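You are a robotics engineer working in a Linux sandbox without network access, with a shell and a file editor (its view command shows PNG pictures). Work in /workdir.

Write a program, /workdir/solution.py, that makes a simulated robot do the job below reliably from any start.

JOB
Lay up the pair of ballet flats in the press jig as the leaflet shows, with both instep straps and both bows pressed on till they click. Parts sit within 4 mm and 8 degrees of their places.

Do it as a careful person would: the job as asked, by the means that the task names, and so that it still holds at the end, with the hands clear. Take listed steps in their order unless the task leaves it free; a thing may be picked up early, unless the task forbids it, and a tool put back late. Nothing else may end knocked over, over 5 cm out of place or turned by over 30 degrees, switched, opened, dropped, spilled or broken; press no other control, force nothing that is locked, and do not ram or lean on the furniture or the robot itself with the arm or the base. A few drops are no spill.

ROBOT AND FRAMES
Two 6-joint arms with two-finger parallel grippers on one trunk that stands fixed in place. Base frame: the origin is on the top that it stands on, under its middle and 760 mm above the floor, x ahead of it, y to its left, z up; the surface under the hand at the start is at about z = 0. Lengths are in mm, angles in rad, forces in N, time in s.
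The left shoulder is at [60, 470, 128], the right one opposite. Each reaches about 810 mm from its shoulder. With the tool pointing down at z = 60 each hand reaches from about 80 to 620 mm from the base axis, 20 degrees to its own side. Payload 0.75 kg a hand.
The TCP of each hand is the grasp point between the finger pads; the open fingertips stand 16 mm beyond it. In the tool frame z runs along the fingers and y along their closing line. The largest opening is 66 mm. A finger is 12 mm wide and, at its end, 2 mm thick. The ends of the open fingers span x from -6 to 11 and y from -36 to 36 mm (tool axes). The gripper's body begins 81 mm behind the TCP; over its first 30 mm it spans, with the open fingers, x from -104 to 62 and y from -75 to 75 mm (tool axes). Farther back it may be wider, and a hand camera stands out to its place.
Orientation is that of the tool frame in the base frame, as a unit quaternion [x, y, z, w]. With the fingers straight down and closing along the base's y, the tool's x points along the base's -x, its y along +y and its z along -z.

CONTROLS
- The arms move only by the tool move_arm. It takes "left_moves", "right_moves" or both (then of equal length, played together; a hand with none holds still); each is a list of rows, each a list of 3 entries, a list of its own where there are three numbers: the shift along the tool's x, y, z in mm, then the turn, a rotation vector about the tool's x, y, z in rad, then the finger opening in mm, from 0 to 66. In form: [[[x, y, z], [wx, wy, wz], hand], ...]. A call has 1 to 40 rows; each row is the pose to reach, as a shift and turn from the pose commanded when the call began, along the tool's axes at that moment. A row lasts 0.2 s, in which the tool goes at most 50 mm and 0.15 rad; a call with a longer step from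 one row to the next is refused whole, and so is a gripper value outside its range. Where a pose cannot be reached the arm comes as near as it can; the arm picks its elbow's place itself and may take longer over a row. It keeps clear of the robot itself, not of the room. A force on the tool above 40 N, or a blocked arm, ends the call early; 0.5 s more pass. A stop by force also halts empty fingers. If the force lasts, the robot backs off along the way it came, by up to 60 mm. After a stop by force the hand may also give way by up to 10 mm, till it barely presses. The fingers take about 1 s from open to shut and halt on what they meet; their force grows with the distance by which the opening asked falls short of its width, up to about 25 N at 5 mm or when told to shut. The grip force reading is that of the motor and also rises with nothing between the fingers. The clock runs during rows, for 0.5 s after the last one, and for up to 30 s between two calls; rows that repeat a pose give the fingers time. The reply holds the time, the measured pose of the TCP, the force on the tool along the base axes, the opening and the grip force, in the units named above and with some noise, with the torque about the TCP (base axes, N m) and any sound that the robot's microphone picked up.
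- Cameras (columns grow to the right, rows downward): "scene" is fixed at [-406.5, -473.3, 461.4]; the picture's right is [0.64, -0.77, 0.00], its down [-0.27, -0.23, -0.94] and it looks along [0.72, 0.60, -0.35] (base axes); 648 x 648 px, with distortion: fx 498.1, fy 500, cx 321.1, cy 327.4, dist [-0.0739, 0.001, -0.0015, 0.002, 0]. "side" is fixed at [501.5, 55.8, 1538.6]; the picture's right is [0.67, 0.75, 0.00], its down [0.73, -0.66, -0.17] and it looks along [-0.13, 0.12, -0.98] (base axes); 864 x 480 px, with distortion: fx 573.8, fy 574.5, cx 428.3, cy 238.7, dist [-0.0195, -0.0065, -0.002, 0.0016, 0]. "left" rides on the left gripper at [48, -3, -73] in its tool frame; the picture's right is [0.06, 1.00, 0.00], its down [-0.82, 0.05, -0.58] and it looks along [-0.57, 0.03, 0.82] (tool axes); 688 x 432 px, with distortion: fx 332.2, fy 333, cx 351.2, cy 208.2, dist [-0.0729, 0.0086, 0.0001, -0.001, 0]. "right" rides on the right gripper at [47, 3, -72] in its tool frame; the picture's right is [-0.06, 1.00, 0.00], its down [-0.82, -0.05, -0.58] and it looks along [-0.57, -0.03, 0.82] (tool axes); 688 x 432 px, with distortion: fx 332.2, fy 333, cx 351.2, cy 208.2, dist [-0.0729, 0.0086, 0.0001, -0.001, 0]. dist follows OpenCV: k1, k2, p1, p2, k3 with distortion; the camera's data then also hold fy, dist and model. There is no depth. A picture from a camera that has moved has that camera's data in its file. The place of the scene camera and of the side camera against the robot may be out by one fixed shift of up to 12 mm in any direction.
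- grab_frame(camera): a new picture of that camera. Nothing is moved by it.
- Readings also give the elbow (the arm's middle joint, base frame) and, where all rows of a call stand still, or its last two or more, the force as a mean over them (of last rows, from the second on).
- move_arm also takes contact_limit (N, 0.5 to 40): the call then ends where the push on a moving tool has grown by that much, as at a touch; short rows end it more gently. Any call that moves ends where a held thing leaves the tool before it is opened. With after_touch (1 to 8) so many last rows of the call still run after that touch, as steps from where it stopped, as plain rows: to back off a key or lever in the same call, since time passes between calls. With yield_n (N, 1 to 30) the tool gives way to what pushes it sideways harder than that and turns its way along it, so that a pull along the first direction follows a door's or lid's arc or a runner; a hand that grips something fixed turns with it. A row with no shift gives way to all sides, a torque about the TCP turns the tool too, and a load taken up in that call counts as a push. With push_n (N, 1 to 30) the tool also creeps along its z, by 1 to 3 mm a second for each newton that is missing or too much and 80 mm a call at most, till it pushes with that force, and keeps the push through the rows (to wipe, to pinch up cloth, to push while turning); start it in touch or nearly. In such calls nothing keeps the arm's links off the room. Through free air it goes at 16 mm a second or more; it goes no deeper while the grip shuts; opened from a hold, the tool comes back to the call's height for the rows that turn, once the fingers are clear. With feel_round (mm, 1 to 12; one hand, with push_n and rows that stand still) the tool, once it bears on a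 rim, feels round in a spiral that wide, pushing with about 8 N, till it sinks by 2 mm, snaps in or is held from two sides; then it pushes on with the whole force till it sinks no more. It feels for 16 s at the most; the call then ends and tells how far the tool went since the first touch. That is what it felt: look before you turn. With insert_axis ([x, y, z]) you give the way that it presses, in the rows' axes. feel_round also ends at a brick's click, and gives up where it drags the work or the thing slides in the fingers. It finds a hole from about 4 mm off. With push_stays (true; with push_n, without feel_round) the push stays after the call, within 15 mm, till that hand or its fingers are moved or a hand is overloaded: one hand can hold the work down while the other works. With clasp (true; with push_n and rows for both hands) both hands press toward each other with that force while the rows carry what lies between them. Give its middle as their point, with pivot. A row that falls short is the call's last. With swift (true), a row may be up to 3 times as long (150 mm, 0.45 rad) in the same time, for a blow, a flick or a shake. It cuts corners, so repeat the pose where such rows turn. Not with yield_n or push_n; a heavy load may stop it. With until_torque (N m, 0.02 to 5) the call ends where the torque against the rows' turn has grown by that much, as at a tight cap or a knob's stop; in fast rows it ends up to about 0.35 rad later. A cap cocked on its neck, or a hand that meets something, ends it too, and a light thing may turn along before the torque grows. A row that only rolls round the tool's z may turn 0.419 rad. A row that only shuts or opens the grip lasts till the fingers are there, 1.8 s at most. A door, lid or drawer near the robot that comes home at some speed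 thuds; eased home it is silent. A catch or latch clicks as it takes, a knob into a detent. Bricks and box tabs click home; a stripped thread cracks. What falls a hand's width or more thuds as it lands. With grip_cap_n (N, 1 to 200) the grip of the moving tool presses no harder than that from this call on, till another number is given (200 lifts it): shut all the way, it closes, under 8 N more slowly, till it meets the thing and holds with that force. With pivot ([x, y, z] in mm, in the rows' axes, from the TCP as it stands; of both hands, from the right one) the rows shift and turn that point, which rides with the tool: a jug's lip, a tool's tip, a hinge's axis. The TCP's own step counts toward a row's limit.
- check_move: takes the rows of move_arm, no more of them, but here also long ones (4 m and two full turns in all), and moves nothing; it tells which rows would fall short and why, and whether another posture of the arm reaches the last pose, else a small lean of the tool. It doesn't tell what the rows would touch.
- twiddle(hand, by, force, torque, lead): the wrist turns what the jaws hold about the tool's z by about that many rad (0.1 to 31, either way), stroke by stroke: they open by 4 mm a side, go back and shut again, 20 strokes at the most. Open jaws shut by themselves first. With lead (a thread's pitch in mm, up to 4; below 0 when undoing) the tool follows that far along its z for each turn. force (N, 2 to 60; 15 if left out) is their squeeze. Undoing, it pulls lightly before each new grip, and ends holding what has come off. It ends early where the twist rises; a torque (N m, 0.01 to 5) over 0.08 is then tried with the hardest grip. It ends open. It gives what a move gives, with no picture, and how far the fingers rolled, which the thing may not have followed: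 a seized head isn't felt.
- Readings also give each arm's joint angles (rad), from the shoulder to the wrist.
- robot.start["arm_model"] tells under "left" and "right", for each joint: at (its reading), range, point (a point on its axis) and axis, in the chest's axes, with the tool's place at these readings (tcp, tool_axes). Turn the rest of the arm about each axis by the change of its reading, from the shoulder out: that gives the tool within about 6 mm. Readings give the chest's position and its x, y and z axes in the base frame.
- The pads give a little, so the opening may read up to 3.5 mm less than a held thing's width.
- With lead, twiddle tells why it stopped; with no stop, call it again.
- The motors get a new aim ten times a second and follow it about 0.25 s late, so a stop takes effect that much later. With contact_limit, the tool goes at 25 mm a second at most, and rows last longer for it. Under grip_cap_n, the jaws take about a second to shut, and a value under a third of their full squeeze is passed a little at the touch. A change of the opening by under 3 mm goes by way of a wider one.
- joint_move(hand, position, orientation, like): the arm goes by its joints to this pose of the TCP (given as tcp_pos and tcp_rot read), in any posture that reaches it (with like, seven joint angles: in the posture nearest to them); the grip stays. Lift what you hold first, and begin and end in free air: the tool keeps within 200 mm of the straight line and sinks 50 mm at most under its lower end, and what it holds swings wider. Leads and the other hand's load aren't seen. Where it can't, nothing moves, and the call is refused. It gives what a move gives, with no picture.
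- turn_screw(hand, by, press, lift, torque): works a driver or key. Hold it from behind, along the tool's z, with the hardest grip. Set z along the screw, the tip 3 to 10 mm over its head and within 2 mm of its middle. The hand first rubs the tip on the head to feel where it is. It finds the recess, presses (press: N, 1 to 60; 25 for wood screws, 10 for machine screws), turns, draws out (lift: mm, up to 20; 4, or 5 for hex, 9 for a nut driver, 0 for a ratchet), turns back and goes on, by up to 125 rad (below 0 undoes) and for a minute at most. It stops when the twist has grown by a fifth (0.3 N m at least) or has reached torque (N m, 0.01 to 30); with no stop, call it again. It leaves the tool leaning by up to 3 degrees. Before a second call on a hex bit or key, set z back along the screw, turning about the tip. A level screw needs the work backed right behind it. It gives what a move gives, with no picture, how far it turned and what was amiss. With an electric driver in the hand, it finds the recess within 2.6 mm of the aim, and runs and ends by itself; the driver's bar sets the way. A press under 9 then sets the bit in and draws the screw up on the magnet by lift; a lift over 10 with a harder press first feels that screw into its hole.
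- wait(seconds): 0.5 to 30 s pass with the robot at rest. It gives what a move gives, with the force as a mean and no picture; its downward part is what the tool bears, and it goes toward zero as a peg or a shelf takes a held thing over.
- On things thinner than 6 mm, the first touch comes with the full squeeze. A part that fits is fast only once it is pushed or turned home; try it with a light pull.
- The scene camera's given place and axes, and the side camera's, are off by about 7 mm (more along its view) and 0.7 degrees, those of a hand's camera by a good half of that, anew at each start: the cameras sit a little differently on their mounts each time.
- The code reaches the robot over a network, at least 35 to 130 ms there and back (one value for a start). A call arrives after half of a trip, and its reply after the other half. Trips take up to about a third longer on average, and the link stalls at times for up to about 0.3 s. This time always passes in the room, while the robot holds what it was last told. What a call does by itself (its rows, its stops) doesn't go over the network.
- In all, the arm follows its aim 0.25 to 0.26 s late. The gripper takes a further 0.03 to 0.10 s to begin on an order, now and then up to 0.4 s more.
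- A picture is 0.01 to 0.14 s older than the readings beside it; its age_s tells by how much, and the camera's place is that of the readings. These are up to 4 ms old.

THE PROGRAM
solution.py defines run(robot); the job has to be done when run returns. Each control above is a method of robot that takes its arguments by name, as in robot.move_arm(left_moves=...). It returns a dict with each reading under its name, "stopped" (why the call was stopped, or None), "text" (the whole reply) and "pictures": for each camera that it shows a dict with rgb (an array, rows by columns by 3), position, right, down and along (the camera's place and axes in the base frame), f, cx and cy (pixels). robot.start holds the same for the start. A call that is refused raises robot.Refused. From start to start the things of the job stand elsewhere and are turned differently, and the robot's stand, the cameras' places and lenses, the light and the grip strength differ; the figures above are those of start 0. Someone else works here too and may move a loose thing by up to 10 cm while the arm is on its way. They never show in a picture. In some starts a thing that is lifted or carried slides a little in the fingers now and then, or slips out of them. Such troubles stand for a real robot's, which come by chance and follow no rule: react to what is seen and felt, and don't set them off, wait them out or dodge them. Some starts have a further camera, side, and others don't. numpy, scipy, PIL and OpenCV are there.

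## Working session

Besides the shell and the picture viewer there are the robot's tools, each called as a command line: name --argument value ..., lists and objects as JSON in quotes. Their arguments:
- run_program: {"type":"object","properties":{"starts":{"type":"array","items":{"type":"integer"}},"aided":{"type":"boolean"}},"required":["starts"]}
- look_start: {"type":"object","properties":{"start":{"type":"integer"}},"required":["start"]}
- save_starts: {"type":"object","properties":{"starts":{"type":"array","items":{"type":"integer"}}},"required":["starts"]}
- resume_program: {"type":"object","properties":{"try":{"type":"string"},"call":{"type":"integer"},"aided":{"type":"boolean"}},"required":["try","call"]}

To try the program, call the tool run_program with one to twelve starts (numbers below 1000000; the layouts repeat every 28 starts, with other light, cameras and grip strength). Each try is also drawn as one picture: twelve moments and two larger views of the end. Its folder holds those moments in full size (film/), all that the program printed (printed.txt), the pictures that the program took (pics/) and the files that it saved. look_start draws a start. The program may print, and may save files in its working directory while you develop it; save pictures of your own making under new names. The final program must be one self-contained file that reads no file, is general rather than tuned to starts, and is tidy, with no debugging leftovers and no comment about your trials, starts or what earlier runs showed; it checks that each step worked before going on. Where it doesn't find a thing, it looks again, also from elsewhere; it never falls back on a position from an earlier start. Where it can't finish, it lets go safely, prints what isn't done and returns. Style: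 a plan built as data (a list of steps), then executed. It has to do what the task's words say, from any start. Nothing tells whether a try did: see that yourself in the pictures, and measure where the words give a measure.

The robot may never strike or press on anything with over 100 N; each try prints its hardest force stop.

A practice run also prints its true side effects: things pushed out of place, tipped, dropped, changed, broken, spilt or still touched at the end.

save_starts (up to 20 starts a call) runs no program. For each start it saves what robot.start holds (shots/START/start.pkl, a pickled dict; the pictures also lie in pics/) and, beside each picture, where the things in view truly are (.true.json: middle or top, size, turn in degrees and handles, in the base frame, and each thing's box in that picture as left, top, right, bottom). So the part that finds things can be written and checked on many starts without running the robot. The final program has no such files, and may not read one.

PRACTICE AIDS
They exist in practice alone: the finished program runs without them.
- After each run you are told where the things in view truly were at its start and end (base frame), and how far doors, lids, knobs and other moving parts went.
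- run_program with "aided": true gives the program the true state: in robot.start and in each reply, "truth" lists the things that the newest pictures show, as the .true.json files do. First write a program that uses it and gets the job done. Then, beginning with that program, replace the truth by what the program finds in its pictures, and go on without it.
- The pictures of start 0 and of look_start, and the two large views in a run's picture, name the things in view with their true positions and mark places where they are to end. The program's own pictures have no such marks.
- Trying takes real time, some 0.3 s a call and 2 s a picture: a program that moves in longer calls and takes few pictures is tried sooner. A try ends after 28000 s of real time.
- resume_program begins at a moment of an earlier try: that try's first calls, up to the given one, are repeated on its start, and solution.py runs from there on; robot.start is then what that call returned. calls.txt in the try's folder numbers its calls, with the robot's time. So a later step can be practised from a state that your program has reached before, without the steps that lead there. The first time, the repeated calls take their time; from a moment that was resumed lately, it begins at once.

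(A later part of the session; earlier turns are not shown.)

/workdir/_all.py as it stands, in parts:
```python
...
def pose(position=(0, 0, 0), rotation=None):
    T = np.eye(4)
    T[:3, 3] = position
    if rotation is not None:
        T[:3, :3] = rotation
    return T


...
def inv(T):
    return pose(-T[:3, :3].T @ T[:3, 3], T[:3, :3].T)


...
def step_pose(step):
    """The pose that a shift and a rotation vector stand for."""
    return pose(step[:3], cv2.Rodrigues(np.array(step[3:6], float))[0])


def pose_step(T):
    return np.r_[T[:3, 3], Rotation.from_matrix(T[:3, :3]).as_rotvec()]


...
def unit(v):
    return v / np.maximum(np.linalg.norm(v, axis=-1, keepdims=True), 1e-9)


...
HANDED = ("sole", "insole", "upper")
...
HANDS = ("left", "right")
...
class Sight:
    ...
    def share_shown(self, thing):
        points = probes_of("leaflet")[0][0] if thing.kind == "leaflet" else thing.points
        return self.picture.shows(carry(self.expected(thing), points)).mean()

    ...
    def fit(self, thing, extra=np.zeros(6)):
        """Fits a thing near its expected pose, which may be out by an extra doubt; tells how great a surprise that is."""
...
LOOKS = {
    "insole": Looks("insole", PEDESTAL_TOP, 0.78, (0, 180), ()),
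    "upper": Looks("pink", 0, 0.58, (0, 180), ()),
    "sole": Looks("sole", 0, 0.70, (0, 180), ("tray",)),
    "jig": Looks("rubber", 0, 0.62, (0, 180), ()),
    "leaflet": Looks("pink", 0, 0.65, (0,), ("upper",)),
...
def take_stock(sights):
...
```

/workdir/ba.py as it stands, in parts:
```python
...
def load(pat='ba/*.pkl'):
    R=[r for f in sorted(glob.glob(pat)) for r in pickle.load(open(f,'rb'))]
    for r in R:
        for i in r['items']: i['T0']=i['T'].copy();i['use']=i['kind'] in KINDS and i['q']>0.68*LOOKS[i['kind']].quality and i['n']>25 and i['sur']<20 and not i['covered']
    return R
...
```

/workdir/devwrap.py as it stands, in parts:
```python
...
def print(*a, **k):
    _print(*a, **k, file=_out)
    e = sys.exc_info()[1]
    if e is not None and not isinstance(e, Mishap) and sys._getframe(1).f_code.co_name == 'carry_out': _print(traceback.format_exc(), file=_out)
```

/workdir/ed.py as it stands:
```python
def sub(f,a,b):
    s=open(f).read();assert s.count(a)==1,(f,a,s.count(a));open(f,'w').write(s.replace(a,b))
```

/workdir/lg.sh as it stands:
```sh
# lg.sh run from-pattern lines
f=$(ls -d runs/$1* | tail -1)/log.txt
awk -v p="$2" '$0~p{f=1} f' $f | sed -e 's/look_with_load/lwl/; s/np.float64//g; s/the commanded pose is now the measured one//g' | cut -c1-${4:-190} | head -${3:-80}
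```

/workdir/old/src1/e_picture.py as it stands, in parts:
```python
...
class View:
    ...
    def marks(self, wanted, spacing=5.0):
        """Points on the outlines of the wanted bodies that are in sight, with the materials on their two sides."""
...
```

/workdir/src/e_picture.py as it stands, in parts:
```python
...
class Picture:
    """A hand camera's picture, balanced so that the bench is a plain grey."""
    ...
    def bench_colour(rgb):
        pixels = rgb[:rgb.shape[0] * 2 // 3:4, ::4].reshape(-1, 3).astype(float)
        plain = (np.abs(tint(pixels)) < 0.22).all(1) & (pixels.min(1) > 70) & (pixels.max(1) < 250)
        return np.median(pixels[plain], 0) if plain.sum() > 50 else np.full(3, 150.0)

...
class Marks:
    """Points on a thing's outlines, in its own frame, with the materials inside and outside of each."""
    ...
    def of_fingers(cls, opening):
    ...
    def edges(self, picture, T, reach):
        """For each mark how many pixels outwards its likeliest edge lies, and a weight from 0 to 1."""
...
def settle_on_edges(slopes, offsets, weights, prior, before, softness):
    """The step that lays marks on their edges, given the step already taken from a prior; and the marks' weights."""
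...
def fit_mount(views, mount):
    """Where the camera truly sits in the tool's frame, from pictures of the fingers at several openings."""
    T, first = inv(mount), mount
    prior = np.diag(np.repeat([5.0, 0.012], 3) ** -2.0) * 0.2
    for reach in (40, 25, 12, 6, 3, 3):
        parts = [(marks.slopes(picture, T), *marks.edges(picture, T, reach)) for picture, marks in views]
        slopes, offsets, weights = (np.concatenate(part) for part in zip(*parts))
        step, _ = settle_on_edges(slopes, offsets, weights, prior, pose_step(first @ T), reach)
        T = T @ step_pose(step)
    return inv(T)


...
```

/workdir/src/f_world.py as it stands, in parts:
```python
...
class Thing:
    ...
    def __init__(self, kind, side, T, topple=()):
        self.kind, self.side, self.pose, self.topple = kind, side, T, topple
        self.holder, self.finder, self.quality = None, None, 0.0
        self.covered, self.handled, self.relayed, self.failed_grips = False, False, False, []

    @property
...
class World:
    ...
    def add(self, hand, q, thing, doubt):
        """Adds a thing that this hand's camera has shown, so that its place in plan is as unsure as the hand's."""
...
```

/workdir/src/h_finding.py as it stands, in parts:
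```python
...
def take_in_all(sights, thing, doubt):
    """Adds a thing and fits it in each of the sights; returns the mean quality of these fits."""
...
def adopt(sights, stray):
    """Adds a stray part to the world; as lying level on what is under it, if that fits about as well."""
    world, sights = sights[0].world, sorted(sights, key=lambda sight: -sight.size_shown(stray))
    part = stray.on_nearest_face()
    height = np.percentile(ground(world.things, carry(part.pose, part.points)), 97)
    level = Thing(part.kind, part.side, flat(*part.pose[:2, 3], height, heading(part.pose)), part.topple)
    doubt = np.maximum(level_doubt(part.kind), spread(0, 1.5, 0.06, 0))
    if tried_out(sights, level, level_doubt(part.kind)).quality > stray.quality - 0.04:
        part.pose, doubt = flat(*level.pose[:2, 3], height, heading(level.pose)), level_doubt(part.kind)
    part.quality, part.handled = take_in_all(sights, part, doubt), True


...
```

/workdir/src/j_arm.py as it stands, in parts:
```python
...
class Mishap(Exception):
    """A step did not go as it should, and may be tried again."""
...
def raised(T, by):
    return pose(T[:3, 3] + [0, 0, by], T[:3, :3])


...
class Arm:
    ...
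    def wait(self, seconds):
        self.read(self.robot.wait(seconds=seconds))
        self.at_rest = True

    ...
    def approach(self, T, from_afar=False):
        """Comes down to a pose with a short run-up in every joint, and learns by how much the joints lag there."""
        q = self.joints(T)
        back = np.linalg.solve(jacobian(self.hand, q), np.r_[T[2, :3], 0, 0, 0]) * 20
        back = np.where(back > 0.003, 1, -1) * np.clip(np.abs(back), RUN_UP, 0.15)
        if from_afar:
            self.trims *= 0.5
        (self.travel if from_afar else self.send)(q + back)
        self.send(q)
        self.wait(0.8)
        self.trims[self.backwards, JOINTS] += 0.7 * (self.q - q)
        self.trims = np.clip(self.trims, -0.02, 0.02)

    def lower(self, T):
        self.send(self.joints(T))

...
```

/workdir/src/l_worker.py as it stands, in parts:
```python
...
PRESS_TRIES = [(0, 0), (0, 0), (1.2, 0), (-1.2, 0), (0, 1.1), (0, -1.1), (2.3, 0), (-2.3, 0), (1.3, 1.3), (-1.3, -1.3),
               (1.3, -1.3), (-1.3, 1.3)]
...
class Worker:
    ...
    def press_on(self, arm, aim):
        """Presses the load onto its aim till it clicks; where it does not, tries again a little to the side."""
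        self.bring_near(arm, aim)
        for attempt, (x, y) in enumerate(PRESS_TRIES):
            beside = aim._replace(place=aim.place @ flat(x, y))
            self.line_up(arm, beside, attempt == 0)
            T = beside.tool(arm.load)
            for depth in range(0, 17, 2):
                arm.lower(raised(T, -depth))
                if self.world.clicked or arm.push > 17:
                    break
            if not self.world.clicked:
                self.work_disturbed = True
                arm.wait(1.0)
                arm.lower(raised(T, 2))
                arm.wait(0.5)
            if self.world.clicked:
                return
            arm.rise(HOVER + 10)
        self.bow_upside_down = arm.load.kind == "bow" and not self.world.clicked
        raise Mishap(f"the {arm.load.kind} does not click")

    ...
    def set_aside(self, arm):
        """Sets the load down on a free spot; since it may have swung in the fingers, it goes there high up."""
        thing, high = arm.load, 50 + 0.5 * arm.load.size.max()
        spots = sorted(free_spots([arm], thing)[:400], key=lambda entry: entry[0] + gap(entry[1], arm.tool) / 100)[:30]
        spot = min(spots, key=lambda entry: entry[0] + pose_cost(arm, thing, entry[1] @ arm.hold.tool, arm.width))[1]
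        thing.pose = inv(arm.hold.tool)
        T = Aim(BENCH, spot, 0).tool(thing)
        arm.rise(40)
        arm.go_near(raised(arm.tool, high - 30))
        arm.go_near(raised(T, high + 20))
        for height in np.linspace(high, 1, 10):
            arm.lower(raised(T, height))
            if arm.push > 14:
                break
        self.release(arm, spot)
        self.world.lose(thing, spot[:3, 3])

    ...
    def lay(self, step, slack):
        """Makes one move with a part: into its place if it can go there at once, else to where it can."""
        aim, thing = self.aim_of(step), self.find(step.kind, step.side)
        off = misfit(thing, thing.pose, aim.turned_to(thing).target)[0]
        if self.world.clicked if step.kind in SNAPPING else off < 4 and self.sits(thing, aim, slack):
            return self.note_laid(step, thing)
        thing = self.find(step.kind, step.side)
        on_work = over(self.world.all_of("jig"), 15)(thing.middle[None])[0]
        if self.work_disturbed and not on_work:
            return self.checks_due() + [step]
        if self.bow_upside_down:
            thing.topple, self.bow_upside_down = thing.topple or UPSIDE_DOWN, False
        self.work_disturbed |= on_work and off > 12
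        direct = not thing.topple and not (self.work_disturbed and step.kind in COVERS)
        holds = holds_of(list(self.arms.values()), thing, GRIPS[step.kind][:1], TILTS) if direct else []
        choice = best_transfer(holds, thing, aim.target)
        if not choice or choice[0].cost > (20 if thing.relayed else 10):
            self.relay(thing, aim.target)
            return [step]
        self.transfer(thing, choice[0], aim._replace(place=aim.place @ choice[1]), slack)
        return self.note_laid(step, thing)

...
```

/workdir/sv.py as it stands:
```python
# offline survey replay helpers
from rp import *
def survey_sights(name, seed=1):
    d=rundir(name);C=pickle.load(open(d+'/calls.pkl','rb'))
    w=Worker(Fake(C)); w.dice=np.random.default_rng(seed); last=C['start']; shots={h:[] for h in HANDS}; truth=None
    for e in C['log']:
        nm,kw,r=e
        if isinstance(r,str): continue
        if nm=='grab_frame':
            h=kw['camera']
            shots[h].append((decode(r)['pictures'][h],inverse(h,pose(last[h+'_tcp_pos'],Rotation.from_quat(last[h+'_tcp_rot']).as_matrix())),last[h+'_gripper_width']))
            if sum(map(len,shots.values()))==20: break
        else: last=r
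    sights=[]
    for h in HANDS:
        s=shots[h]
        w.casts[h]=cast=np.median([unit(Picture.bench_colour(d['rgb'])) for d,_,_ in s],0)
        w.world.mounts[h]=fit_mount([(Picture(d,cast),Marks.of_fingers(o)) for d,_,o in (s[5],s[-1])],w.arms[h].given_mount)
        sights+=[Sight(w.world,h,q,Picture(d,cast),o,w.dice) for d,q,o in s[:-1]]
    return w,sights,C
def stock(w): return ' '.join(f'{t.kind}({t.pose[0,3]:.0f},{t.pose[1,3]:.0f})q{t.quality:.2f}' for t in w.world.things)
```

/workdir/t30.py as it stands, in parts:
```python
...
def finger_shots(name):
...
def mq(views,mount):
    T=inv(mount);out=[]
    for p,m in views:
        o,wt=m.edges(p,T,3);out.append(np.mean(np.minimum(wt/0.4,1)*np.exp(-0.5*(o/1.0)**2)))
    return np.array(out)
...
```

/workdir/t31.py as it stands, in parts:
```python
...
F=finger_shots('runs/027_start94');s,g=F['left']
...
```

```bash
cd /workdir && grep STOCK runs/027_start93/log.txt | cut -c1-700; ./lg.sh 027_start93 "STEP heel 1" 150 170 | grep -v "approach off\| open \| rise " | head -100
```

```text
STOCK insole(312,480)q0.96 sole(199,352)q0.82 insole(319,-271)q0.96 upper(341,-50)q0.79 upper(137,89)q0.69 sole(302,-161)q0.81 jig(322,103)q0.78 tray(314,517)q0.00 tray(322,-308)q0.00 leaflet(470,84)q0.82 heel(529,354)q0.98 heel(562,-202)q0.99 strap(325,260)q0.87 strap(109,-195)q0.89 bow(499,-342)q0.74 bow(586,442)q0.70 cushion(297,559)q0.97 cushion(333,-352)q0.94 gel(395,-355)q0.97 gel(236,554)q0.98 shank(371,565)q0.93 shank(261,-348)q0.98
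STEP heel 1 call 69 real 213 cpu 38
   RELAY heel+1 top() [528.6 354.1   3.7] yaw -174 lean 0 q0.98
     hold left cost 3.4 [0.0, 0.0, 1.0, 5.5, 1.6, 49.6, 12.0] lean 16
   pic21 c73 pick<pick bow:0.49/74/2/2 strap:0.85/38/2/2 heel:0.90/111/1/1
   pic22 c78 pick<pick bow:0.49/47/0/0 heel:0.93/154/0/0
     c80 l lower  tip [530.  356.2   4.1] off [0.3 0.9 0.8] dq [-3  0 -3  1  4 -7] F3 w61.7
     c81 l lower  tip [529.9 355.9   3. ] off [0.2 0.5 0.4] dq [-2  0 -2  2  3 -7] F2 w61.7
   pic23 c88 lwl<bring_near sole:0.94/87/1/1 strap:0.94/69/0/0 heel*:1.00/139/1/1
   pic24 c92 lwl<line_up sole:0.86/46/1/1 strap:0.90/69/0/0 heel*:0.99/132/0/0
     c93 l lower  tip [390.6 359.4   3.4] off [ 0.6 -0.4  1. ] dq [ 0 -1 -3  1  2 -1] F3 w48.7
   pic25 c95 lwl<put strap:0.87/49/0/0 heel*:0.92/132/0/0
     hold left cost 0.0 [7.0, 0.0, 1.8, 5.5, 0.0, 45.6, 12.0] lean 0
   pic26 c102 pick<pick insole:0.94/49/2/2 bow:0.54/54/2/2 strap:0.84/73/1/1 heel:0.96/134/0/0
   pic27 c106 pick<pick insole:0.92/31/0/0 bow:0.55/72/2/2 heel:0.97/193/1/1
     c108 l lower  tip [396.5 359.    3.6] off [-0.1 -0.4  0.7] dq [ 4 -1 -1 -6  2 10] F4 w57.9
     c109 l lower  tip [396.4 359.    2.3] off [-0.2 -0.4  0.1] dq [ 4  0  0 -6  0  9] F4 w57.9
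   pic28 c115 lwl<bring_near jig:0.82/253/1/1 sole:0.84/56/1/1 heel*:0.99/170/2/2
   pic29 c119 lwl<line_up jig:0.84/321/3/3 heel*:0.93/171/1/1
     c123 l lower  tip [254.9 155.3  16.5] off [0.  0.  0.5] dq [-2  0 -2  4  4 -4] F3 w44.8
   pic30 c125 lwl<put jig:0.84/320/1/1 heel*:0.92/163/0/0
   pic31 c132 look_closely<looks_round jig:0.76/307/2/2 upper:0.76/111/1/1 strap:0.87/33/0/0 heel:0.84/128/3/3
   pic32 c135 look_closely<looks_round jig:0.76/363/1/1 upper:0.63/168/1/1 sole:0.68/90/2/2 upper:0.90/145/0/0 strap:0.76/30/0/0 heel:0.91/135/7/16
   pic33 c138 look_closely<looks_round jig:0.78/320/1/1 strap:0.95/106/0/0 sole:0.82/40/0/0 insole:0.94/31/7/7 heel:0.69/128/2/14
   pic34 c141 look_closely<looks_round jig:0.81/290/1/1 upper:0.64/275/4/4 sole:0.40/44/0/0 heel:0.79/138/5/25
   pic35 c144 look_closely<looks_round jig:0.78/289/1/1 upper:0.88/199/0/0 upper:0.59/305/7/7 sole:0.66/87/1/1 strap:0.82/163/1/1 heel:0.90/134/7/42
   sits heel False 5 3.2 6.8 TRUE [248.0, 152.0, 17.0] 1.0 tilt 0
lay left heel: the heel does not sit in its place
   pic36 c149 look_closely<looks_round jig:0.75/357/1/1 upper:0.67/167/1/1 sole:0.65/96/0/0 upper:0.91/140/0/0 strap:0.78/37/0/0 heel:0.91/127/7/7
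   pic37 c152 look_closely<looks_round jig:0.76/288/1/1 upper:0.75/104/1/1 strap:0.85/30/0/0 heel:0.78/113/2/38
   pic38 c155 look_closely<looks_round jig:0.84/258/0/0 upper:0.65/267/3/3 sole:0.52/55/0/0 heel:0.79/134/7/7
   pic39 c158 look_closely<looks_round jig:0.80/324/1/1 strap:0.95/107/0/0 sole:0.86/39/0/0 insole:0.95/31/5/5 heel:0.78/130/4/28
   pic40 c161 look_closely<looks_round jig:0.82/264/1/1 upper:0.87/203/0/0 upper:0.60/292/5/5 sole:0.65/86/1/1 strap:0.83/160/1/1 heel:0.84/132/4/23
   sits heel False 5 2.2 4.6 TRUE [248.0, 152.0, 17.0] 1.0 tilt 0
     hold left cost 0.1 [7.0, 0.0, 1.8, 5.5, 0.0, 45.6, 12.0] lean 1
   pic41 c164 pick<pick jig:0.84/350/1/1 sole:0.82/28/0/0 heel:0.85/131/11/11
   pic42 c168 pick<pick jig:0.80/392/1/1 heel:0.85/188/4/20
     c173 l lower  tip [258.  153.4  15. ] off [ 0.3 -0.7  1. ] dq [ 0  0 -4  2  4 -1] F4 w57.6
     c174 l lower  tip [257.6 153.4  13.5] off [-0.1 -0.6  0.6] dq [ 0 -1 -1  3  0 -2] F4 w57.6
lay left heel: the fingers shut to 56 mm on the heel
   pic43 c182 look_closely<looks_round jig:0.76/308/1/1 upper:0.75/104/1/1 strap:0.89/32/0/0 heel:0.81/107/0/0
   pic44 c185 look_closely<looks_round jig:0.75/361/1/1 upper:0.66/173/1/1 sole:0.69/94/0/0 upper:0.92/140/0/0 strap:0.78/34/0/0 heel:0.80/119/5/5
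   sits heel True 2 0.8 1.4 TRUE [248.0, 152.0, 17.0] 1.0 tilt 0
   TRUE heel [248.0, 152.0, 17.0] yaw -89.0 tilt 0 [10.0, 24.0] est [251.  154.1  10.8] 0.4 1.6
STEP heel -1 call 185 real 342 cpu 46
     hold right cost 0.8 [7.0, 0.0, 1.8, 5.5, 0.0, 45.6, 12.0] lean 0
   pic45 c189 pick<pick heel:0.99/144/1/1
   pic46 c193 pick<pick heel:0.96/214/1/1
     c198 r lower  tip [ 568.6 -208.6    4.4] off [0.1 0.4 1.7] dq [ 0 -2 -1  2  1  3] F3 w58.1
     c199 r lower  tip [ 568.8 -208.5    2.3] off [0.3 0.5 1.4] dq [ 0 -1 -3  2  2  3] F3 w58.1
   pic47 c206 lwl<bring_near jig:0.86/240/2/2 heel:0.89/116/4/4 sole:0.84/84/0/0 upper:0.83/118/2/2 heel*:1.00/193/0/0
   pic48 c210 lwl<line_up jig:0.89/272/3/3 heel:0.92/85/3/3 heel*:0.95/192/0/0
     c211 r lower  tip [257.4  49.   16.4] off [0.2 0.3 0.5] dq [-1 -1 -1  2  0  2] F3 w44.7
   pic49 c213 lwl<put jig:0.90/277/1/1 heel:0.97/29/1/1 heel*:0.96/192/0/0
   pic50 c220 look_closely<looks_round jig:0.83/301/2/2 upper:0.74/244/2/2 strap:0.89/48/0/0 heel:0.85/140/5/5
   pic51 c223 look_closely<looks_round jig:0.79/356/3/3 sole:0.75/120/1/1 upper:0.73/214/2/2 heel:0.84/64/1/1 strap:0.94/36/0/0 heel:0.80/140/5/5
   sits heel True 2 0.5 1.4 TRUE [249.0, 48.0, 17.0] 0.0 tilt 0
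   TRUE heel [249.0, 48.0, 17.0] yaw -90.0 tilt 0 [10.0, 24.0] est [252.2  48.1  10.3] -0.1 2.1
STEP sole 1 call 223 real 381 cpu 48
     hold left cost 3.9 [-25.0, 1.8, 2.6, 5.5, 0.0, 50.4, 12.0] lean 26
   pic52 c227 pick<pick upper:0.66/193/1/1 insole:0.92/136/3/3 tray:0.70/60/0/0 heel:0.69/25/0/0 sole:0.78/158/0/0
   pic53 c231 pick<pick sole:0.93/220/1/1
     c236 l lower  tip [179.3 342.6   6.3] off [ 0.2 -0.3  0.8] dq [ 4 -1 -3 -3  4  5] F4 w62.6
     c237 l lower  tip [179.4 342.3   4.9] off [ 0.4 -0.7  0.2] dq [ 3  1 -3 -1  1  1] F4 w62.6
   pic54 c242 lwl<pick sole*:0.93/202/0/0
   pic55 c245 lwl<bring_near jig:0.79/130/1/1 heel:0.00/0/0/0 heel:0.82/128/4/4 sole*:0.94/205/0/0
   pic56 c249 lwl<line_up jig:0.80/145/7/7 heel:0.00/0/0/0 heel:0.89/92/2/2 strap:0.90/70/3/3 sole*:0.95/204/0/0
     c262 l lower  tip [296.7 153.   26.9] off [-0.1 -0.8  3.8] dq [-1 -5 -5  6 10 -6] F10 w50.5
   pic57 c264 lwl<put jig:0.73/135/4/4 heel:0.00/0/0/0 heel:0.85/97/1/1 strap:0.91/65/0/0 sole*:0.93/204/1/115
   pic58 c271 look_closely<looks_round jig:0.87/189/0/0 heel:0.00/0/0/0 heel:0.83/116/7/7 upper:0.82/126/1/1 strap:0.78/55/0/0 sole:0.92/139/9/9
   pic59 c274 look_closely<looks_round jig:0.70/220/1/1 upper:0.81/201/1/1 sole:0.67/126/0/0 insole:0.93/131/3/3 tray:0.93/78/0/0 sole:0.89/123/4/4
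   pic60 c277 look_closely<looks_round jig:0.72/207/3/3 heel:0.00/0/0/0 strap:0.92/92/1/1 insole:0.98/33/2/2 bow:0.77/33/0/0 sole:0.84/137/4/4
   pic61 c280 look_closely<looks_round jig:0.77/194/9/9 upper:0.66/203/0/0 heel:0.00/0/0/0 heel:0.80/40/3/3 strap:0.87/100/1/1 sole:0.89/149/6/6
   pic62 c283 look_closely<looks_round jig:0.75/165/1/1 upper:0.64/240/1/1 upper:0.76/121/0/0 heel:0.90/31/3/3 strap:0.89/101/0/0 sole:0.86/138/3/3
   sits sole False 5 2.0 7.3 TRUE [318.0, 151.0, 28.0] 0.0 tilt 2
lay left sole: the sole does not sit in its place
   pic63 c288 look_closely<looks_round jig:0.85/192/1/1 heel:0.00/0/0/0 heel:0.83/117/7/7 upper:0.84/129/0/0 strap:0.84/60/0/0 sole:0.92/151/1/1
   pic64 c291 look_closely<looks_round jig:0.68/221/1/1 upper:0.81/199/0/0 sole:0.66/128/0/0 insole:0.89/119/2/2 heel:0.83/51/3/3 sole:0.90/123/1/1
   pic65 c294 look_closely<looks_round jig:0.72/207/2/2 heel:0.00/0/0/0 strap:0.92/85/1/1 insole:0.94/33/1/1 bow:0.76/34/1/1 sole:0.84/136/4/4
   pic66 c297 look_closely<looks_round jig:0.79/188/8/8 upper:0.66/194/1/1 heel:0.00/0/0/0 heel:0.80/40/4/4 strap:0.85/107/2/2 sole:0.89/145/4/4
   pic67 c300 look_closely<looks_round jig:0.76/170/1/1 upper:0.64/237/1/1 upper:0.78/113/0/0 heel:0.84/32/2/2 strap:0.89/101/0/0 sole:0.84/142/1/1
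   sits sole False 5 2.0 7.6 TRUE [318.0, 151.0, 28.0] 0.0 tilt 2
     hold left cost 0.1 [-25.0, 1.8, 2.6, 5.5, 0.0, 50.4, 12.0] lean 2
   pic68 c303 pick<pick jig:0.83/214/1/1 heel:0.00/0/0/0 heel:0.83/112/4/4 upper:0.76/182/1/1 sole:0.87/150/1/1
   pic69 c307 pick<pick jig:0.86/178/2/2 heel:0.00/0/0/0 heel:0.97/114/1/1 strap:0.90/64/1/1 sole:0.94/183/3/3
     c309 l lower  tip [297.3 152.7  26.7] off [0.9 0.1 1.1] dq [-1 -1 -3 -2  3 -1] F4 w61.8
     c310 l lower  tip [297.2 152.3  24.3] off [ 0.8 -0.3 -0.2] dq [ 1  2 -3 -5  0  2] F3 w61.8
   pic70 c315 lwl<pick jig:0.84/124/0/0 heel:0.00/0/0/0 heel:0.95/99/0/0 strap:0.89/78/0/0 sole*:0.92/191/1/1
   pic71 c318 lwl<bring_near jig:0.83/111/1/1 heel:0.00/0/0/0 heel:0.89/124/6/6 strap:0.88/41/0/0 sole*:0.94/192/1/1
   pic72 c322 lwl<line_up jig:0.78/125/4/4 heel:0.00/0/0/0 strap:0.90/81/0/0 sole*:0.90/192/0/0
     c335 l lower  tip [297.5 152.8  22.2] off [ 0.  -0.9  2.8] dq [ 2 -5 -3 -2  5  2] F8 w50.5
   pic73 c337 lwl<put jig:0.84/130/3/3 heel:0.00/0/0/0 strap:0.90/74/1/1 sole*:0.92/187/1/97
```

```bash
cd /workdir && ./lg.sh 027_start95 "DROP upper over" 62 170 | grep -v "approach off"; echo; ./lg.sh 027_start86 "RELAY insole" 50 170
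```

```text
   DROP upper over [290. 145.  55.]
lay left upper: dropped on purpose
     c688 l rise   tip [289.9 145.3  94.1] off [-0.9 -0.  -0.6] dq [ 0  1  0  4  2 -3] F-5 w39.5
     c691 l lower  tip [ 34.8 241.6 156.3] off [-1.2  0.3  1.1] dq [ 4 -3 -1  2  1  1] F3 w39.5
     c692 l lower  tip [ 34.9 241.4 140. ] off [-1.1  0.1  0.8] dq [ 3  0 -3  2  4  7] F4 w39.5
     c693 l lower  tip [ 35.3 241.3 123.5] off [-0.7  0.   0.4] dq [ 4 -1 -1 -2  1  6] F3 w39.5
     c694 l lower  tip [ 35.4 240.6 107.8] off [-0.7 -0.8  0.7] dq [ 3  4 -6 -1  5  0] F3 w39.5
     c695 l lower  tip [ 35.3 240.8  91.5] off [-0.8 -0.6  0.4] dq [ 5  4 -5 -2  4  3] F3 w39.5
     c696 l lower  tip [ 35.3 240.7  76. ] off [-0.8 -0.6  0.8] dq [ 5  4 -6 -2  6  1] F4 w39.5
     c697 l lower  tip [ 35.5 241.   59.5] off [-0.5 -0.4  0.4] dq [ 3  3 -4 -1  5 -4] F3 w39.5
     c698 l lower  tip [ 35.9 240.9  43.4] off [-0.1 -0.4  0.3] dq [-1  2 -3  2  3 -2] F3 w39.5
     c699 l lower  tip [ 35.8 240.4  27.9] off [-0.2 -1.   0.9] dq [-2  2 -6  3  5 -3] F5 w39.5
   !! 700 joint_move ['stopped (left hand): the force on the tool passed its limit at 47 N (the readings are from after the stop); ']
     c700 l lower  tip [ 35.7 240.5  25.5] off [-0.3 -0.8 14.5] dq [ -1 -40 -25   3  64  -7] F5 w39.5
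     c703 l rise   tip [ 35.8 240.4  65.4] off [ 0.2 -0.2 -0.1] dq [ 1  1  0 -2 -1  5] F-6 w39.5
     c706 l lower  tip [235.9 300.6 156. ] off [-0.  -0.6  0.7] dq [ 1  1 -3  2  2  0] F3 w39.5
     c707 l lower  tip [235.7 300.7 139.5] off [-0.3 -0.6  0.3] dq [ 1  1 -1  2  1 -1] F2 w39.5
     c708 l lower  tip [236.1 300.6 124.1] off [ 0.1 -0.7  0.9] dq [ 0  1 -4  2  3 -3] F4 w39.5
     c709 l lower  tip [236.3 300.6 107.9] off [ 0.3 -0.7  0.7] dq [ 0  1 -3  1  1 -4] F3 w39.5
     c710 l lower  tip [236.1 301.1  91.7] off [ 0.2 -0.2  0.6] dq [-2  0 -2  3  2 -7] F3 w39.5
     c711 l lower  tip [236.2 301.   75.8] off [ 0.2 -0.3  0.7] dq [-3  0 -3  4  3 -5] F3 w39.5
     c712 l lower  tip [236.5 301.3  59.9] off [0.5 0.1 0.8] dq [-3 -3 -1  2  1  3] F4 w39.5
     c713 l lower  tip [236.4 301.4  43.7] off [0.4 0.2 0.7] dq [-4 -3  0  3  0  0] F4 w39.5
     c714 l lower  tip [236.2 301.4  27.8] off [0.2 0.2 0.7] dq [-4 -4  1  4  0 -2] F4 w39.5
   !! 715 joint_move ['stopped (left hand): the force on the tool passed its limit at 52 N (the readings are from after the stop); ']
     c715 l lower  tip [236.2 301.7  23.9] off [ 0.2  0.4 12.9] dq [ -2 -38 -17   1  52  -1] F-2 w40.1
   LOST upper [239. 302.  40.]
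     c718 l rise   tip [236.6 302.7  58.8] off [ 0.4  0.9 -0.2] dq [-3  0  1 -2 -1  1] F-5 w40.1
     c719 open 66 -> 66.1 moved [-0.3  0.   0.5] F-0
     strays 1 upper+1 top() [268.6 302.7  22.8] yaw -0 lean 1 q0.73; upper+1 top(33, 0) [261.2 311.8  34.6] yaw -4 lean 21 q0.56; upper+1 top(-33, 0) [260.1 297.8  32.9] 
   pic128 c722 search<search tray:0.98/180/4/4 sole:0.85/96/5/5 insole:0.99/72/1/1 jig:0.58/73/0/0 sole:0.82/76/1/1
   pic129 c725 look_closely<looks_round jig:0.78/124/1/1 sole:0.84/108/3/3 insole:0.99/93/0/0 sole:0.84/112/3/3 insole:0.97/74/0/0
   pic130 c728 look_closely<looks_round jig:0.78/82/3/3 tray:0.91/154/1/1 sole:0.82/44/1/1 insole:0.87/69/0/0 gel:0.93/38/1/1
     strays 3 upper+1 top() [268.5 302.3  22.1] yaw -0 lean 1 q0.78; upper+1 top() [268.7 302.2  22.1] yaw -0 lean 1 q0.78; upper+1 top() [268.7 302.2  21.7] yaw -0 lean 
   pic131 c731 look_closely<looks_round upper:0.77/154/0/0 jig:0.68/93/2/2 sole:0.77/58/1/1 insole:0.95/46/1/1 gel:0.95/31/2/2
   SEARCH upper 4 views cpu 9: upper+1 top() [268.7 302.1  22.5] yaw -0 lean 0 q0.78 TRUE [261.0, 310.0, 22.0] 0.0 tilt 0
     hold left cost 0.0 [-34.0, 1.3, 10.0, 22.0, 0.0, 42.2, 12.0] lean 0
   pic132 c734 pick<pick jig:0.74/84/4/4 tray:0.86/143/1/1 strap:0.94/51/1/1 bow:0.87/41/1/1 gel:0.00/0/8/8 upper:0.69/240/1/1
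   pic133 c738 pick<pick tray:0.89/73/0/0 bow:0.89/30/0/0 strap:0.94/38/0/0 upper:0.79/274/3/3
     c739 open 54 -> 54.0 moved [-0.1 -0.3 -0.7] F2
     c740 l lower  tip [234.3 302.   11.4] off [-0.1 -1.   0.9] dq [ 3 -3 -1  1  0  4] F4 w54.0
     c741 l lower  tip [233.9 302.6   9.8] off [-0.5 -0.4  0.1] dq [ 2 -3  3  1 -4  3] F4 w54.0
     c742 open 0 -> 41.6 moved [ 0.1  0.6 -0.7] F4
     c744 l rise   tip [234.2 303.4  49. ] off [ 0.2 -0.1 -0. ] dq [ 0  2 -1 -1  1  2] F-6 w41.6
   pic134 c746 lwl<pick tray:0.98/51/0/0 upper*:0.81/310/1/1
   pic135 c749 lwl<bring_near jig:0.93/116/1/1 sole:0.86/128/1/1 insole:0.96/228/0/0 sole:0.83/80/1/1 insole:0.90/94/0/0 upper*:0.78/318/1/1
   pic136 c753 lwl<line_up sole:0.85/31/0/0 insole:0.93/139/0/0 jig:0.93/79/2/2 sole:0.70/68/2/2 insole:0.88/41/0/0 upper*:0.68/313/1/1
     c757 l lower  tip [291.  144.3  38.3] off [ 0.3 -0.3  0.6] dq [ 2  1 -3 -4  4  7] F2 w41.6
   pic137 c759 lwl<put sole:0.54/19/0/0 insole:0.43/31/1/1 jig:0.88/88/1/1 gel:0.92/116/2/2 sole:0.89/59/3/3 upper*:0.65/305/1/1
     c760 open 53 -> 52.9 moved [-0.9 -0.5 -1.3] F2
     c762 l rise   tip [289.3 144.   71.4] off [-0.6 -0.1 -0. ] dq [ 0 -2  3  3 -3  0] F-5 w52.9
     c763 open 66 -> 65.8 moved [0.2 0.3 0.2] F1
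   pic138 c766 look_closely<looks_round jig:0.93/146/0/0 sole:0.64/81/1/1 insole:0.55/14/0/0 insole:0.92/106/3/3 sole:0.78/95/0/0 upper:0.73/270/0/0
   pic139 c769 look_closely<looks_round jig:0.63/130/4/4 sole:0.88/76/1/1 sole:0.81/111/5/5 insole:0.98/105/1/1 insole:0.21/25/0/0 upper:0.81/305/10/10
   sits upper True 2 1.0 0.5 TRUE [318.0, 152.0, 50.0] 0.0 tilt 0
   TRUE upper [318.0, 152.0, 50.0] yaw -90.0 tilt 0 [28.0, 73.0] est [324.9 143.6  28. ] -0.2 0.2
STEP upper -1 call 769 real 961 cpu 86
     hold right cost 0.8 [-34.0, 1.3, 10.0, 22.0, 0.0, 42.2, 12.0] lean 0
   pic140 c773 pick<pick jig:0.83/115/2/2 sole:0.61/74/2/2 insole:0.96/35/1/1 gel:0.00/0/2/2 upper:0.66/244/2/2

   RELAY insole+1 top(0, 180) [308.  145.6   0.7] yaw -179 lean 0 q0.93
     hold left cost 22.1 [25.0, 2.2, 0.4, 1.2, -0.0, 43.1, 12.0] lean 42
   pic98 c478 pick<pick sole:0.86/106/1/1 jig:0.75/134/6/6 sole:0.80/47/4/4 cushion:0.83/49/0/0 shank:0.84/23/0/0 insole:0.89/209/5/5
     c481 approach off [ 1.7 -2.   5.6] yaw 11.8 trim [ -4  -8  -5   6   0 -10] F15
   pic99 c482 pick<pick shank:0.99/72/1/1 cushion:0.95/27/2/2 insole:0.87/156/6/6
     c483 open 55 -> 55.2 moved [ 0.2 -0.2  0.3] F16
     c486 approach off [ 2.8 -3.2  7.4] yaw 10.4 trim [ -7 -19  -9   2   0 -14] F26
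     c489 approach off [ 2.  -2.8  6.4] yaw 7.6 trim [-11 -20 -12   2  -4 -20] F32
     c492 approach off [ 0.9 -1.6  6.9] yaw 14.3 trim [-12 -20 -13   4  -3 -20] F35
     c495 approach off [ 1.1 -3.3  7.2] yaw 5.4 trim [-12 -20 -16   0  -3 -20] F35
     c498 approach off [ 1.1 -2.4  5.9] yaw 5.1 trim [-14 -20 -17   0  -7 -20] F34
   !! 499 joint_move ['stopped (left hand): the force on the tool passed its limit at 60 N (the readings are from after the stop); ']
     c499 l lower  tip [284.8 139.   24.4] off [ 1.6 -3.6 23.7] dq [ -2 -62 -11  35  20 -74] F4 w55.2
lay left insole: a move was stopped (stopped (left hand): the force on the tool passed its limit at 60 N (the readings are from after the stop); )
     c501 l rise   tip [281.  135.5  60.8] off [-3.8 -3.5  1.4] dq [12  0 -5  3  3  3] F-5 w55.2
     c502 open 66 -> 66.1 moved [-0.4  0.   1.3] F-5
   RELAY insole+1 top(0, 180) [308.1 145.7   0.3] yaw -179 lean 1 q0.93
     hold left cost 22.8 [25.0, 2.2, 0.8, 1.2, -0.0, 43.1, 12.0] lean 36
   pic100 c505 pick<pick sole:0.93/100/1/1 jig:0.77/134/7/7 sole:0.86/62/3/3 cushion:0.00/0/5/5 tray:0.97/63/0/0 insole:0.93/188/3/46
     c508 approach off [-3.   3.6 -6.2] yaw -5.0 trim [-4 -2 -4  6 -2 -8] F3
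   pic101 c509 pick<pick insole:0.88/133/6/6
     c510 open 55 -> 54.9 moved [ 0.  -0.1 -0.6] F2
     c513 approach off [-1.2  0.5 -1.6] yaw 1.5 trim [-2  0 -3  5 -1 -3] F4
     c516 approach off [-0.7 -0.3 -0. ] yaw 2.3 trim [ 0  1 -3  5  1  1] F3
     c517 l lower  tip [284.3 138.8   6.5] off [ 0.5 -3.5  6.8] dq [  1 -16  -5   1   0 -22] F17 w54.9
     c518 open 0 -> 0.0 moved [0.6 0.3 0.1] F18
     c519 open 55 -> 54.9 moved [-0.3  0.4 -0. ] F-1
lay left insole: the fingers shut to 0 mm on the insole
     c521 l rise   tip [285.6 136.6  42.2] off [ 1.1 -0.7  0.7] dq [-3  2 -7  3  4 -5] F-7 w54.9
     c522 open 66 -> 66.0 moved [ 0.  -0.2  1.6] F-2
   RELAY insole+1 top(0, 180) [308.6 145.3  -0.6] yaw -179 lean 4 q0.93
     hold left cost 34.4 [62.0, 0.4, 3.3, 1.3, 0.0, 44.3, 12.0] lean 36
   pic102 c525 pick<pick sole:0.87/116/1/1 jig:0.86/129/3/3 sole:0.87/78/1/1 tray:0.90/100/1/1 cushion:0.78/91/1/1 insole:0.88/211/10/19
     c528 approach off [-0.4 -0.  -0.4] yaw -2.1 trim [1 1 0 0 0 3] F3
   pic103 c529 pick<pick insole:0.89/102/4/4
     c530 open 56 -> 55.9 moved [-0.4  0.4 -0.4] F2
     c533 approach off [0.6 0.3 0.1] yaw 6.8 trim [ 0  1 -2  2  1  4] F3
     c536 approach off [-0.1 -0.1  0.6] yaw -0.2 trim [ 0  1 -3  4  3  1] F3
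     c537 l lower  tip [251.4 155.8   3.2] off [-0.1 -0.4  1.7] dq [ 1 -5  1 -3  0  6] F8 w55.5
     c538 open 0 -> 42.5 moved [-0.7 -2.4 -0.3] F8
     c540 l rise   tip [251.  152.   43.8] off [ 0.2 -1.1  0.9] dq [ 0  2 -7  5  4 -5] F-6 w42.5
   pic104 c542 lwl<pick sole:0.91/104/1/1 jig:0.78/56/3/3 shank:0.98/51/1/1 insole*:0.92/79/1/27
   REFUSED 544 joint_move it found no way there; nothing moved
   pic105 c551 lwl<bring_near insole*:0.97/79/0/0
     c554 approach off [ 1.3  0.2 -2. ] yaw -5.4 trim [-3  2 -6  3 -3  0] F4
   pic106 c555 lwl<line_up insole*:0.97/79/0/0
     c558 approach off [ 1.  -0.8 -0.1] yaw -1.6 trim [-1  2 -9  2 -3 -2] F4
     c561 approach off [-0.4  0.1 -0.7] yaw 5.7 trim [ 0  3 -7  3 -4  0] F4
     c562 l lower  tip [270.9 553.5 101.5] off [ 0.6 -0.5  0.8] dq [ 1 -4 -2  0  1 -2] F6 w42.6
   pic107 c564 lwl<put insole*:0.97/78/0/0
```

```bash
cd /workdir && cat runs/02[0-57]*/log.txt | grep "approach off" | sed 's/.* F//' | sort -n | uniq -c | tr '\n' ';'; echo; for d in runs/02[0-57]*; do n=$(grep "approach off" $d/log.txt | sed 's/.* F//' | awk '$1>8' | wc -l); [ $n -gt 0 ] && echo $d $n; done; cat ed.py
```

```text
      1 -3;     11 -2;     26 -1;     32 -0;     56 0;    144 1;    877 2;   2010 3;   1088 4;     40 5;      1 7;      1 8;      1 12;      1 15;      1 18;      1 20;      2 21;      2 22;      3 23;      2 25;      6 26;      3 27;      5 28;      4 29;      4 30;      5 31;      3 32;      5 33;      2 34;      4 35;      1 36;      1 37;      1 38;
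runs/023_start70 1
runs/025_start86 50
runs/027_start86 6
def sub(f,a,b):
    s=open(f).read();assert s.count(a)==1,(f,a,s.count(a));open(f,'w').write(s.replace(a,b))
```

```bash
cd /workdir && cat > e.py <<'EOF'
from ed import sub
sub('src/e_picture.py','''    T, first = inv(mount), mount
    prior = np.diag(np.repeat([5.0, 0.012], 3) ** -2.0) * 0.2
    for reach in (40, 25, 12, 6, 3, 3):
        parts = [(marks.slopes(picture, T), *marks.edges(picture, T, reach)) for picture, marks in views]
        slopes, offsets, weights = (np.concatenate(part) for part in zip(*parts))
        step, _ = settle_on_edges(slopes, offsets, weights, prior, pose_step(first @ T), reach)
        T = T @ step_pose(step)
    return inv(T)
''','''    prior, found = np.diag(np.repeat([5.0, 0.012], 3) ** -2.0), []
    for shift in itertools.product((-9, -4.5, 0, 4.5, 9), repeat=3):
        T = inv(mount) @ pose(shift)
        for reach, trust in ((24, 20), (12, 4), (6, 0.2), (3, 0.2), (3, 0.2)):
            parts = [(marks.slopes(picture, T), *marks.edges(picture, T, reach)) for picture, marks in views]
            slopes, offsets, weights = (np.concatenate(part) for part in zip(*parts))
            step, robust = settle_on_edges(slopes, offsets, weights, trust * prior, pose_step(mount @ T), reach)
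            T = T @ step_pose(step)
        found.append((robust.mean(), inv(T)))
    return max(found, key=lambda entry: entry[0])[1]
''')
sub('src/j_arm.py','''        self.wait(0.8)
        self.trims[self''','''        self.wait(0.8)
        if self.push > 11:
            self.refused.append(q)
            raise Mishap(f"the {self.hand} hand touches something")
        self.trims[self''')
sub('src/l_worker.py','''        for height in np.linspace(high, 1, 10):
            arm.lower(raised(T, height))
            if arm.push > 14:
                break
''','''        for height in np.arange(1, high, 5)[::-1]:
            arm.lower(raised(T, height))
            if arm.push > 11:
                break
''')
sub('src/l_worker.py','''        for attempt, (x, y) in enumerate(PRESS_TRIES):
''','''        may_be_upside_down = arm.load.kind == "bow" and arm.load.strayed
        for attempt, (x, y) in enumerate(PRESS_TRIES[:4] if may_be_upside_down else PRESS_TRIES):
''')
sub('src/l_worker.py','''        self.bow_upside_down = arm.load.kind == "bow" and not self.world.clicked
''','''        self.bow_upside_down = may_be_upside_down and not self.world.clicked
''')
sub('src/l_worker.py','''        if self.bow_upside_down:
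''','''        if self.bow_upside_down and step.kind == "bow":
''')
sub('src/f_world.py','''        self.covered, self.handled, self.relayed, self.failed_grips = False, False, False, []
''','''        self.covered = self.handled = self.relayed = self.strayed = False
''')
sub('src/f_world.py','''        self.holder, self.finder, self.quality = None, None, 0.0
''','''        self.holder, self.finder, self.quality, self.failed_grips = None, None, 0.0, []
''')
sub('src/h_finding.py','''    part.quality, part.handled = take_in_all(sights, part, doubt), True
''','''    part.quality, part.handled, part.strayed = take_in_all(sights, part, doubt), True, True
''')
EOF
python3 e.py && cat > t32.py <<'EOF'
from t30 import *
seen=set()
for d in sorted(glob.glob('runs/0[12]*'))[::-1]:
    st=d.split('start')[1]
    if st in seen or not os.path.exists(d+'/calls.pkl') or d<'runs/011': continue
    try: F=finger_shots(d)
    except KeyError: continue
    if F is None: continue
    seen.add(st)
    o=d[5:];bad=False
    for h,(s,g) in F.items():
        cast=np.median([unit(Picture.bench_colour(x['rgb'])) for x,_ in s],0)
        v=[(Picture(x,cast),Marks.of_fingers(o_)) for x,o_ in (s[5],s[-1])]
        m=fit_mount(v,g);st_=pose_step(inv(g)@m);q=mq(v,m)
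        o+=f'  {st_[:3].round(1)} {(st_[3:]*1000).round()} q{q}';bad|=q.mean()<0.88
    if bad or st in('94','60','75'): print(o)
print(len(seen))
EOF
timeout 570 python3 t32.py
```

```text
027_start95  [ 4.  -3.8 -2.8] [-5.  2. -3.] q[0.95 0.77]  [-1.6  0.7 -0.1] [ 2.  2. -7.] q[0.89 0.98]
027_start94  [4.3 2.7 5.6] [-9.  9. -1.] q[0.98 0.89]  [-0.1  0.4  0.2] [-2. -5.  4.] q[0.95 0.91]
024_start76  [ 2.5  0.8 -0.3] [-9.  2. -6.] q[0.97 0.77]  [-2.9  3.   5.2] [-3. -5. -1.] q[0.94 0.99]
024_start75  [ 0.1 -2.3 -3.1] [-6.  1.  3.] q[0.98 0.95]  [ 9.1  0.9 -3.6] [ 0. -7.  1.] q[0.93 0.93]
022_start60  [  1.5   2.  -13.4] [-6. 10.  1.] q[0.99 0.76]  [3.3 4.9 3.3] [  2.  -4. -11.] q[0.95 0.95]
020_start49  [ 4.3  3.2 -3.3] [-4.  2. -3.] q[0.97 0.74]  [-1.8  2.6  9. ] [ 1. -5. -5.] q[0.91 0.97]
013_start31  [-0.9 -5.5  4.6] [-8.  4. -7.] q[0.93 0.79]  [ 3.5 -1.2  0.2] [-5.  1. -1.] q[0.96 0.99]
012_start35  [-1.2  1.4  5. ] [-2.  5. -8.] q[0.98 0.77]  [ 4.9 -2.7 -0.7] [-2.  3.  6.] q[0.97 0.91]
66
```

```bash
cd /workdir && cat > t33.py <<'EOF'
from sv import *
def agreement(sights):
    fits = [sight.fit(thing) for sight in sights for thing in sight.things if thing.kind in HANDED and sight.share_shown(thing) > 0.4]
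    return sum(fit.quality * fit.count for fit in fits) / (sum(fit.count for fit in fits) + 50)
for name in sys.argv[1:]:
    brk=name.endswith('x');t0=time.time()
    w,sights,C=survey_sights(name.rstrip('x'))
    if brk: w.world.mounts['left']=w.world.mounts['left']@step_pose(np.array([-5,-5,5,-.06,.06,0]))
    take_stock(sights)
    cnt=collections.Counter(t.kind for t in w.world.things)
    print(name,[round(agreement([s for s in sights if s.hand==h]),2) for h in HANDS],{k:cnt[k] for k in LOOKS if cnt[k]!=(1 if k in('jig','leaflet') else 2)},'%.0f'%(time.time()-t0),flush=True)
EOF
export OMP_NUM_THREADS=1 OPENBLAS_NUM_THREADS=1; (python3 t33.py 027_start94 027_start94x 027_start95 027_start96 027_start97 027_start86 027_start87 027_start89 027_start90 027_start91 027_start93 > a1.txt 2>&1 &) ; sleep 2; timeout 570 python3 t33.py 024_start74 024_start75x 024_start76 024_start77 024_start78 024_start79 024_start80 024_start81 024_start82 024_start83; cat a1.txt
```

```text
024_start74 [np.float64(0.82), np.float64(0.81)] {} 24
024_start75x [np.float64(0.77), np.float64(0.88)] {'gel': 1} 30
024_start76 [np.float64(0.8), np.float64(0.85)] {} 27
024_start77 [np.float64(0.84), np.float64(0.81)] {} 27
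024_start78 [np.float64(0.82), np.float64(0.86)] {} 28
024_start79 [np.float64(0.85), np.float64(0.82)] {} 26
024_start80 [np.float64(0.81), np.float64(0.86)] {} 28
024_start81 [np.float64(0.85), np.float64(0.82)] {} 28
024_start82 [np.float64(0.82), np.float64(0.81)] {} 29
024_start83 [np.float64(0.84), np.float64(0.84)] {} 25
027_start94 [np.float64(0.82), np.float64(0.85)] {} 25
027_start94x [np.float64(0.49), np.float64(0.86)] {'insole': 1, 'sole': 1, 'tray': 1, 'heel': 1, 'cushion': 1, 'gel': 1, 'shank': 1, 'strap': 1, 'bow': 1} 36
027_start95 [np.float64(0.81), np.float64(0.83)] {} 26
027_start96 [np.float64(0.84), np.float64(0.82)] {} 24
027_start97 [np.float64(0.78), np.float64(0.84)] {} 26
027_start86 [np.float64(0.8), np.float64(0.82)] {} 26
027_start87 [np.float64(0.82), np.float64(0.86)] {} 31
027_start89 [np.float64(0.81), np.float64(0.83)] {} 33
027_start90 [np.float64(0.79), np.float64(0.85)] {} 29
```

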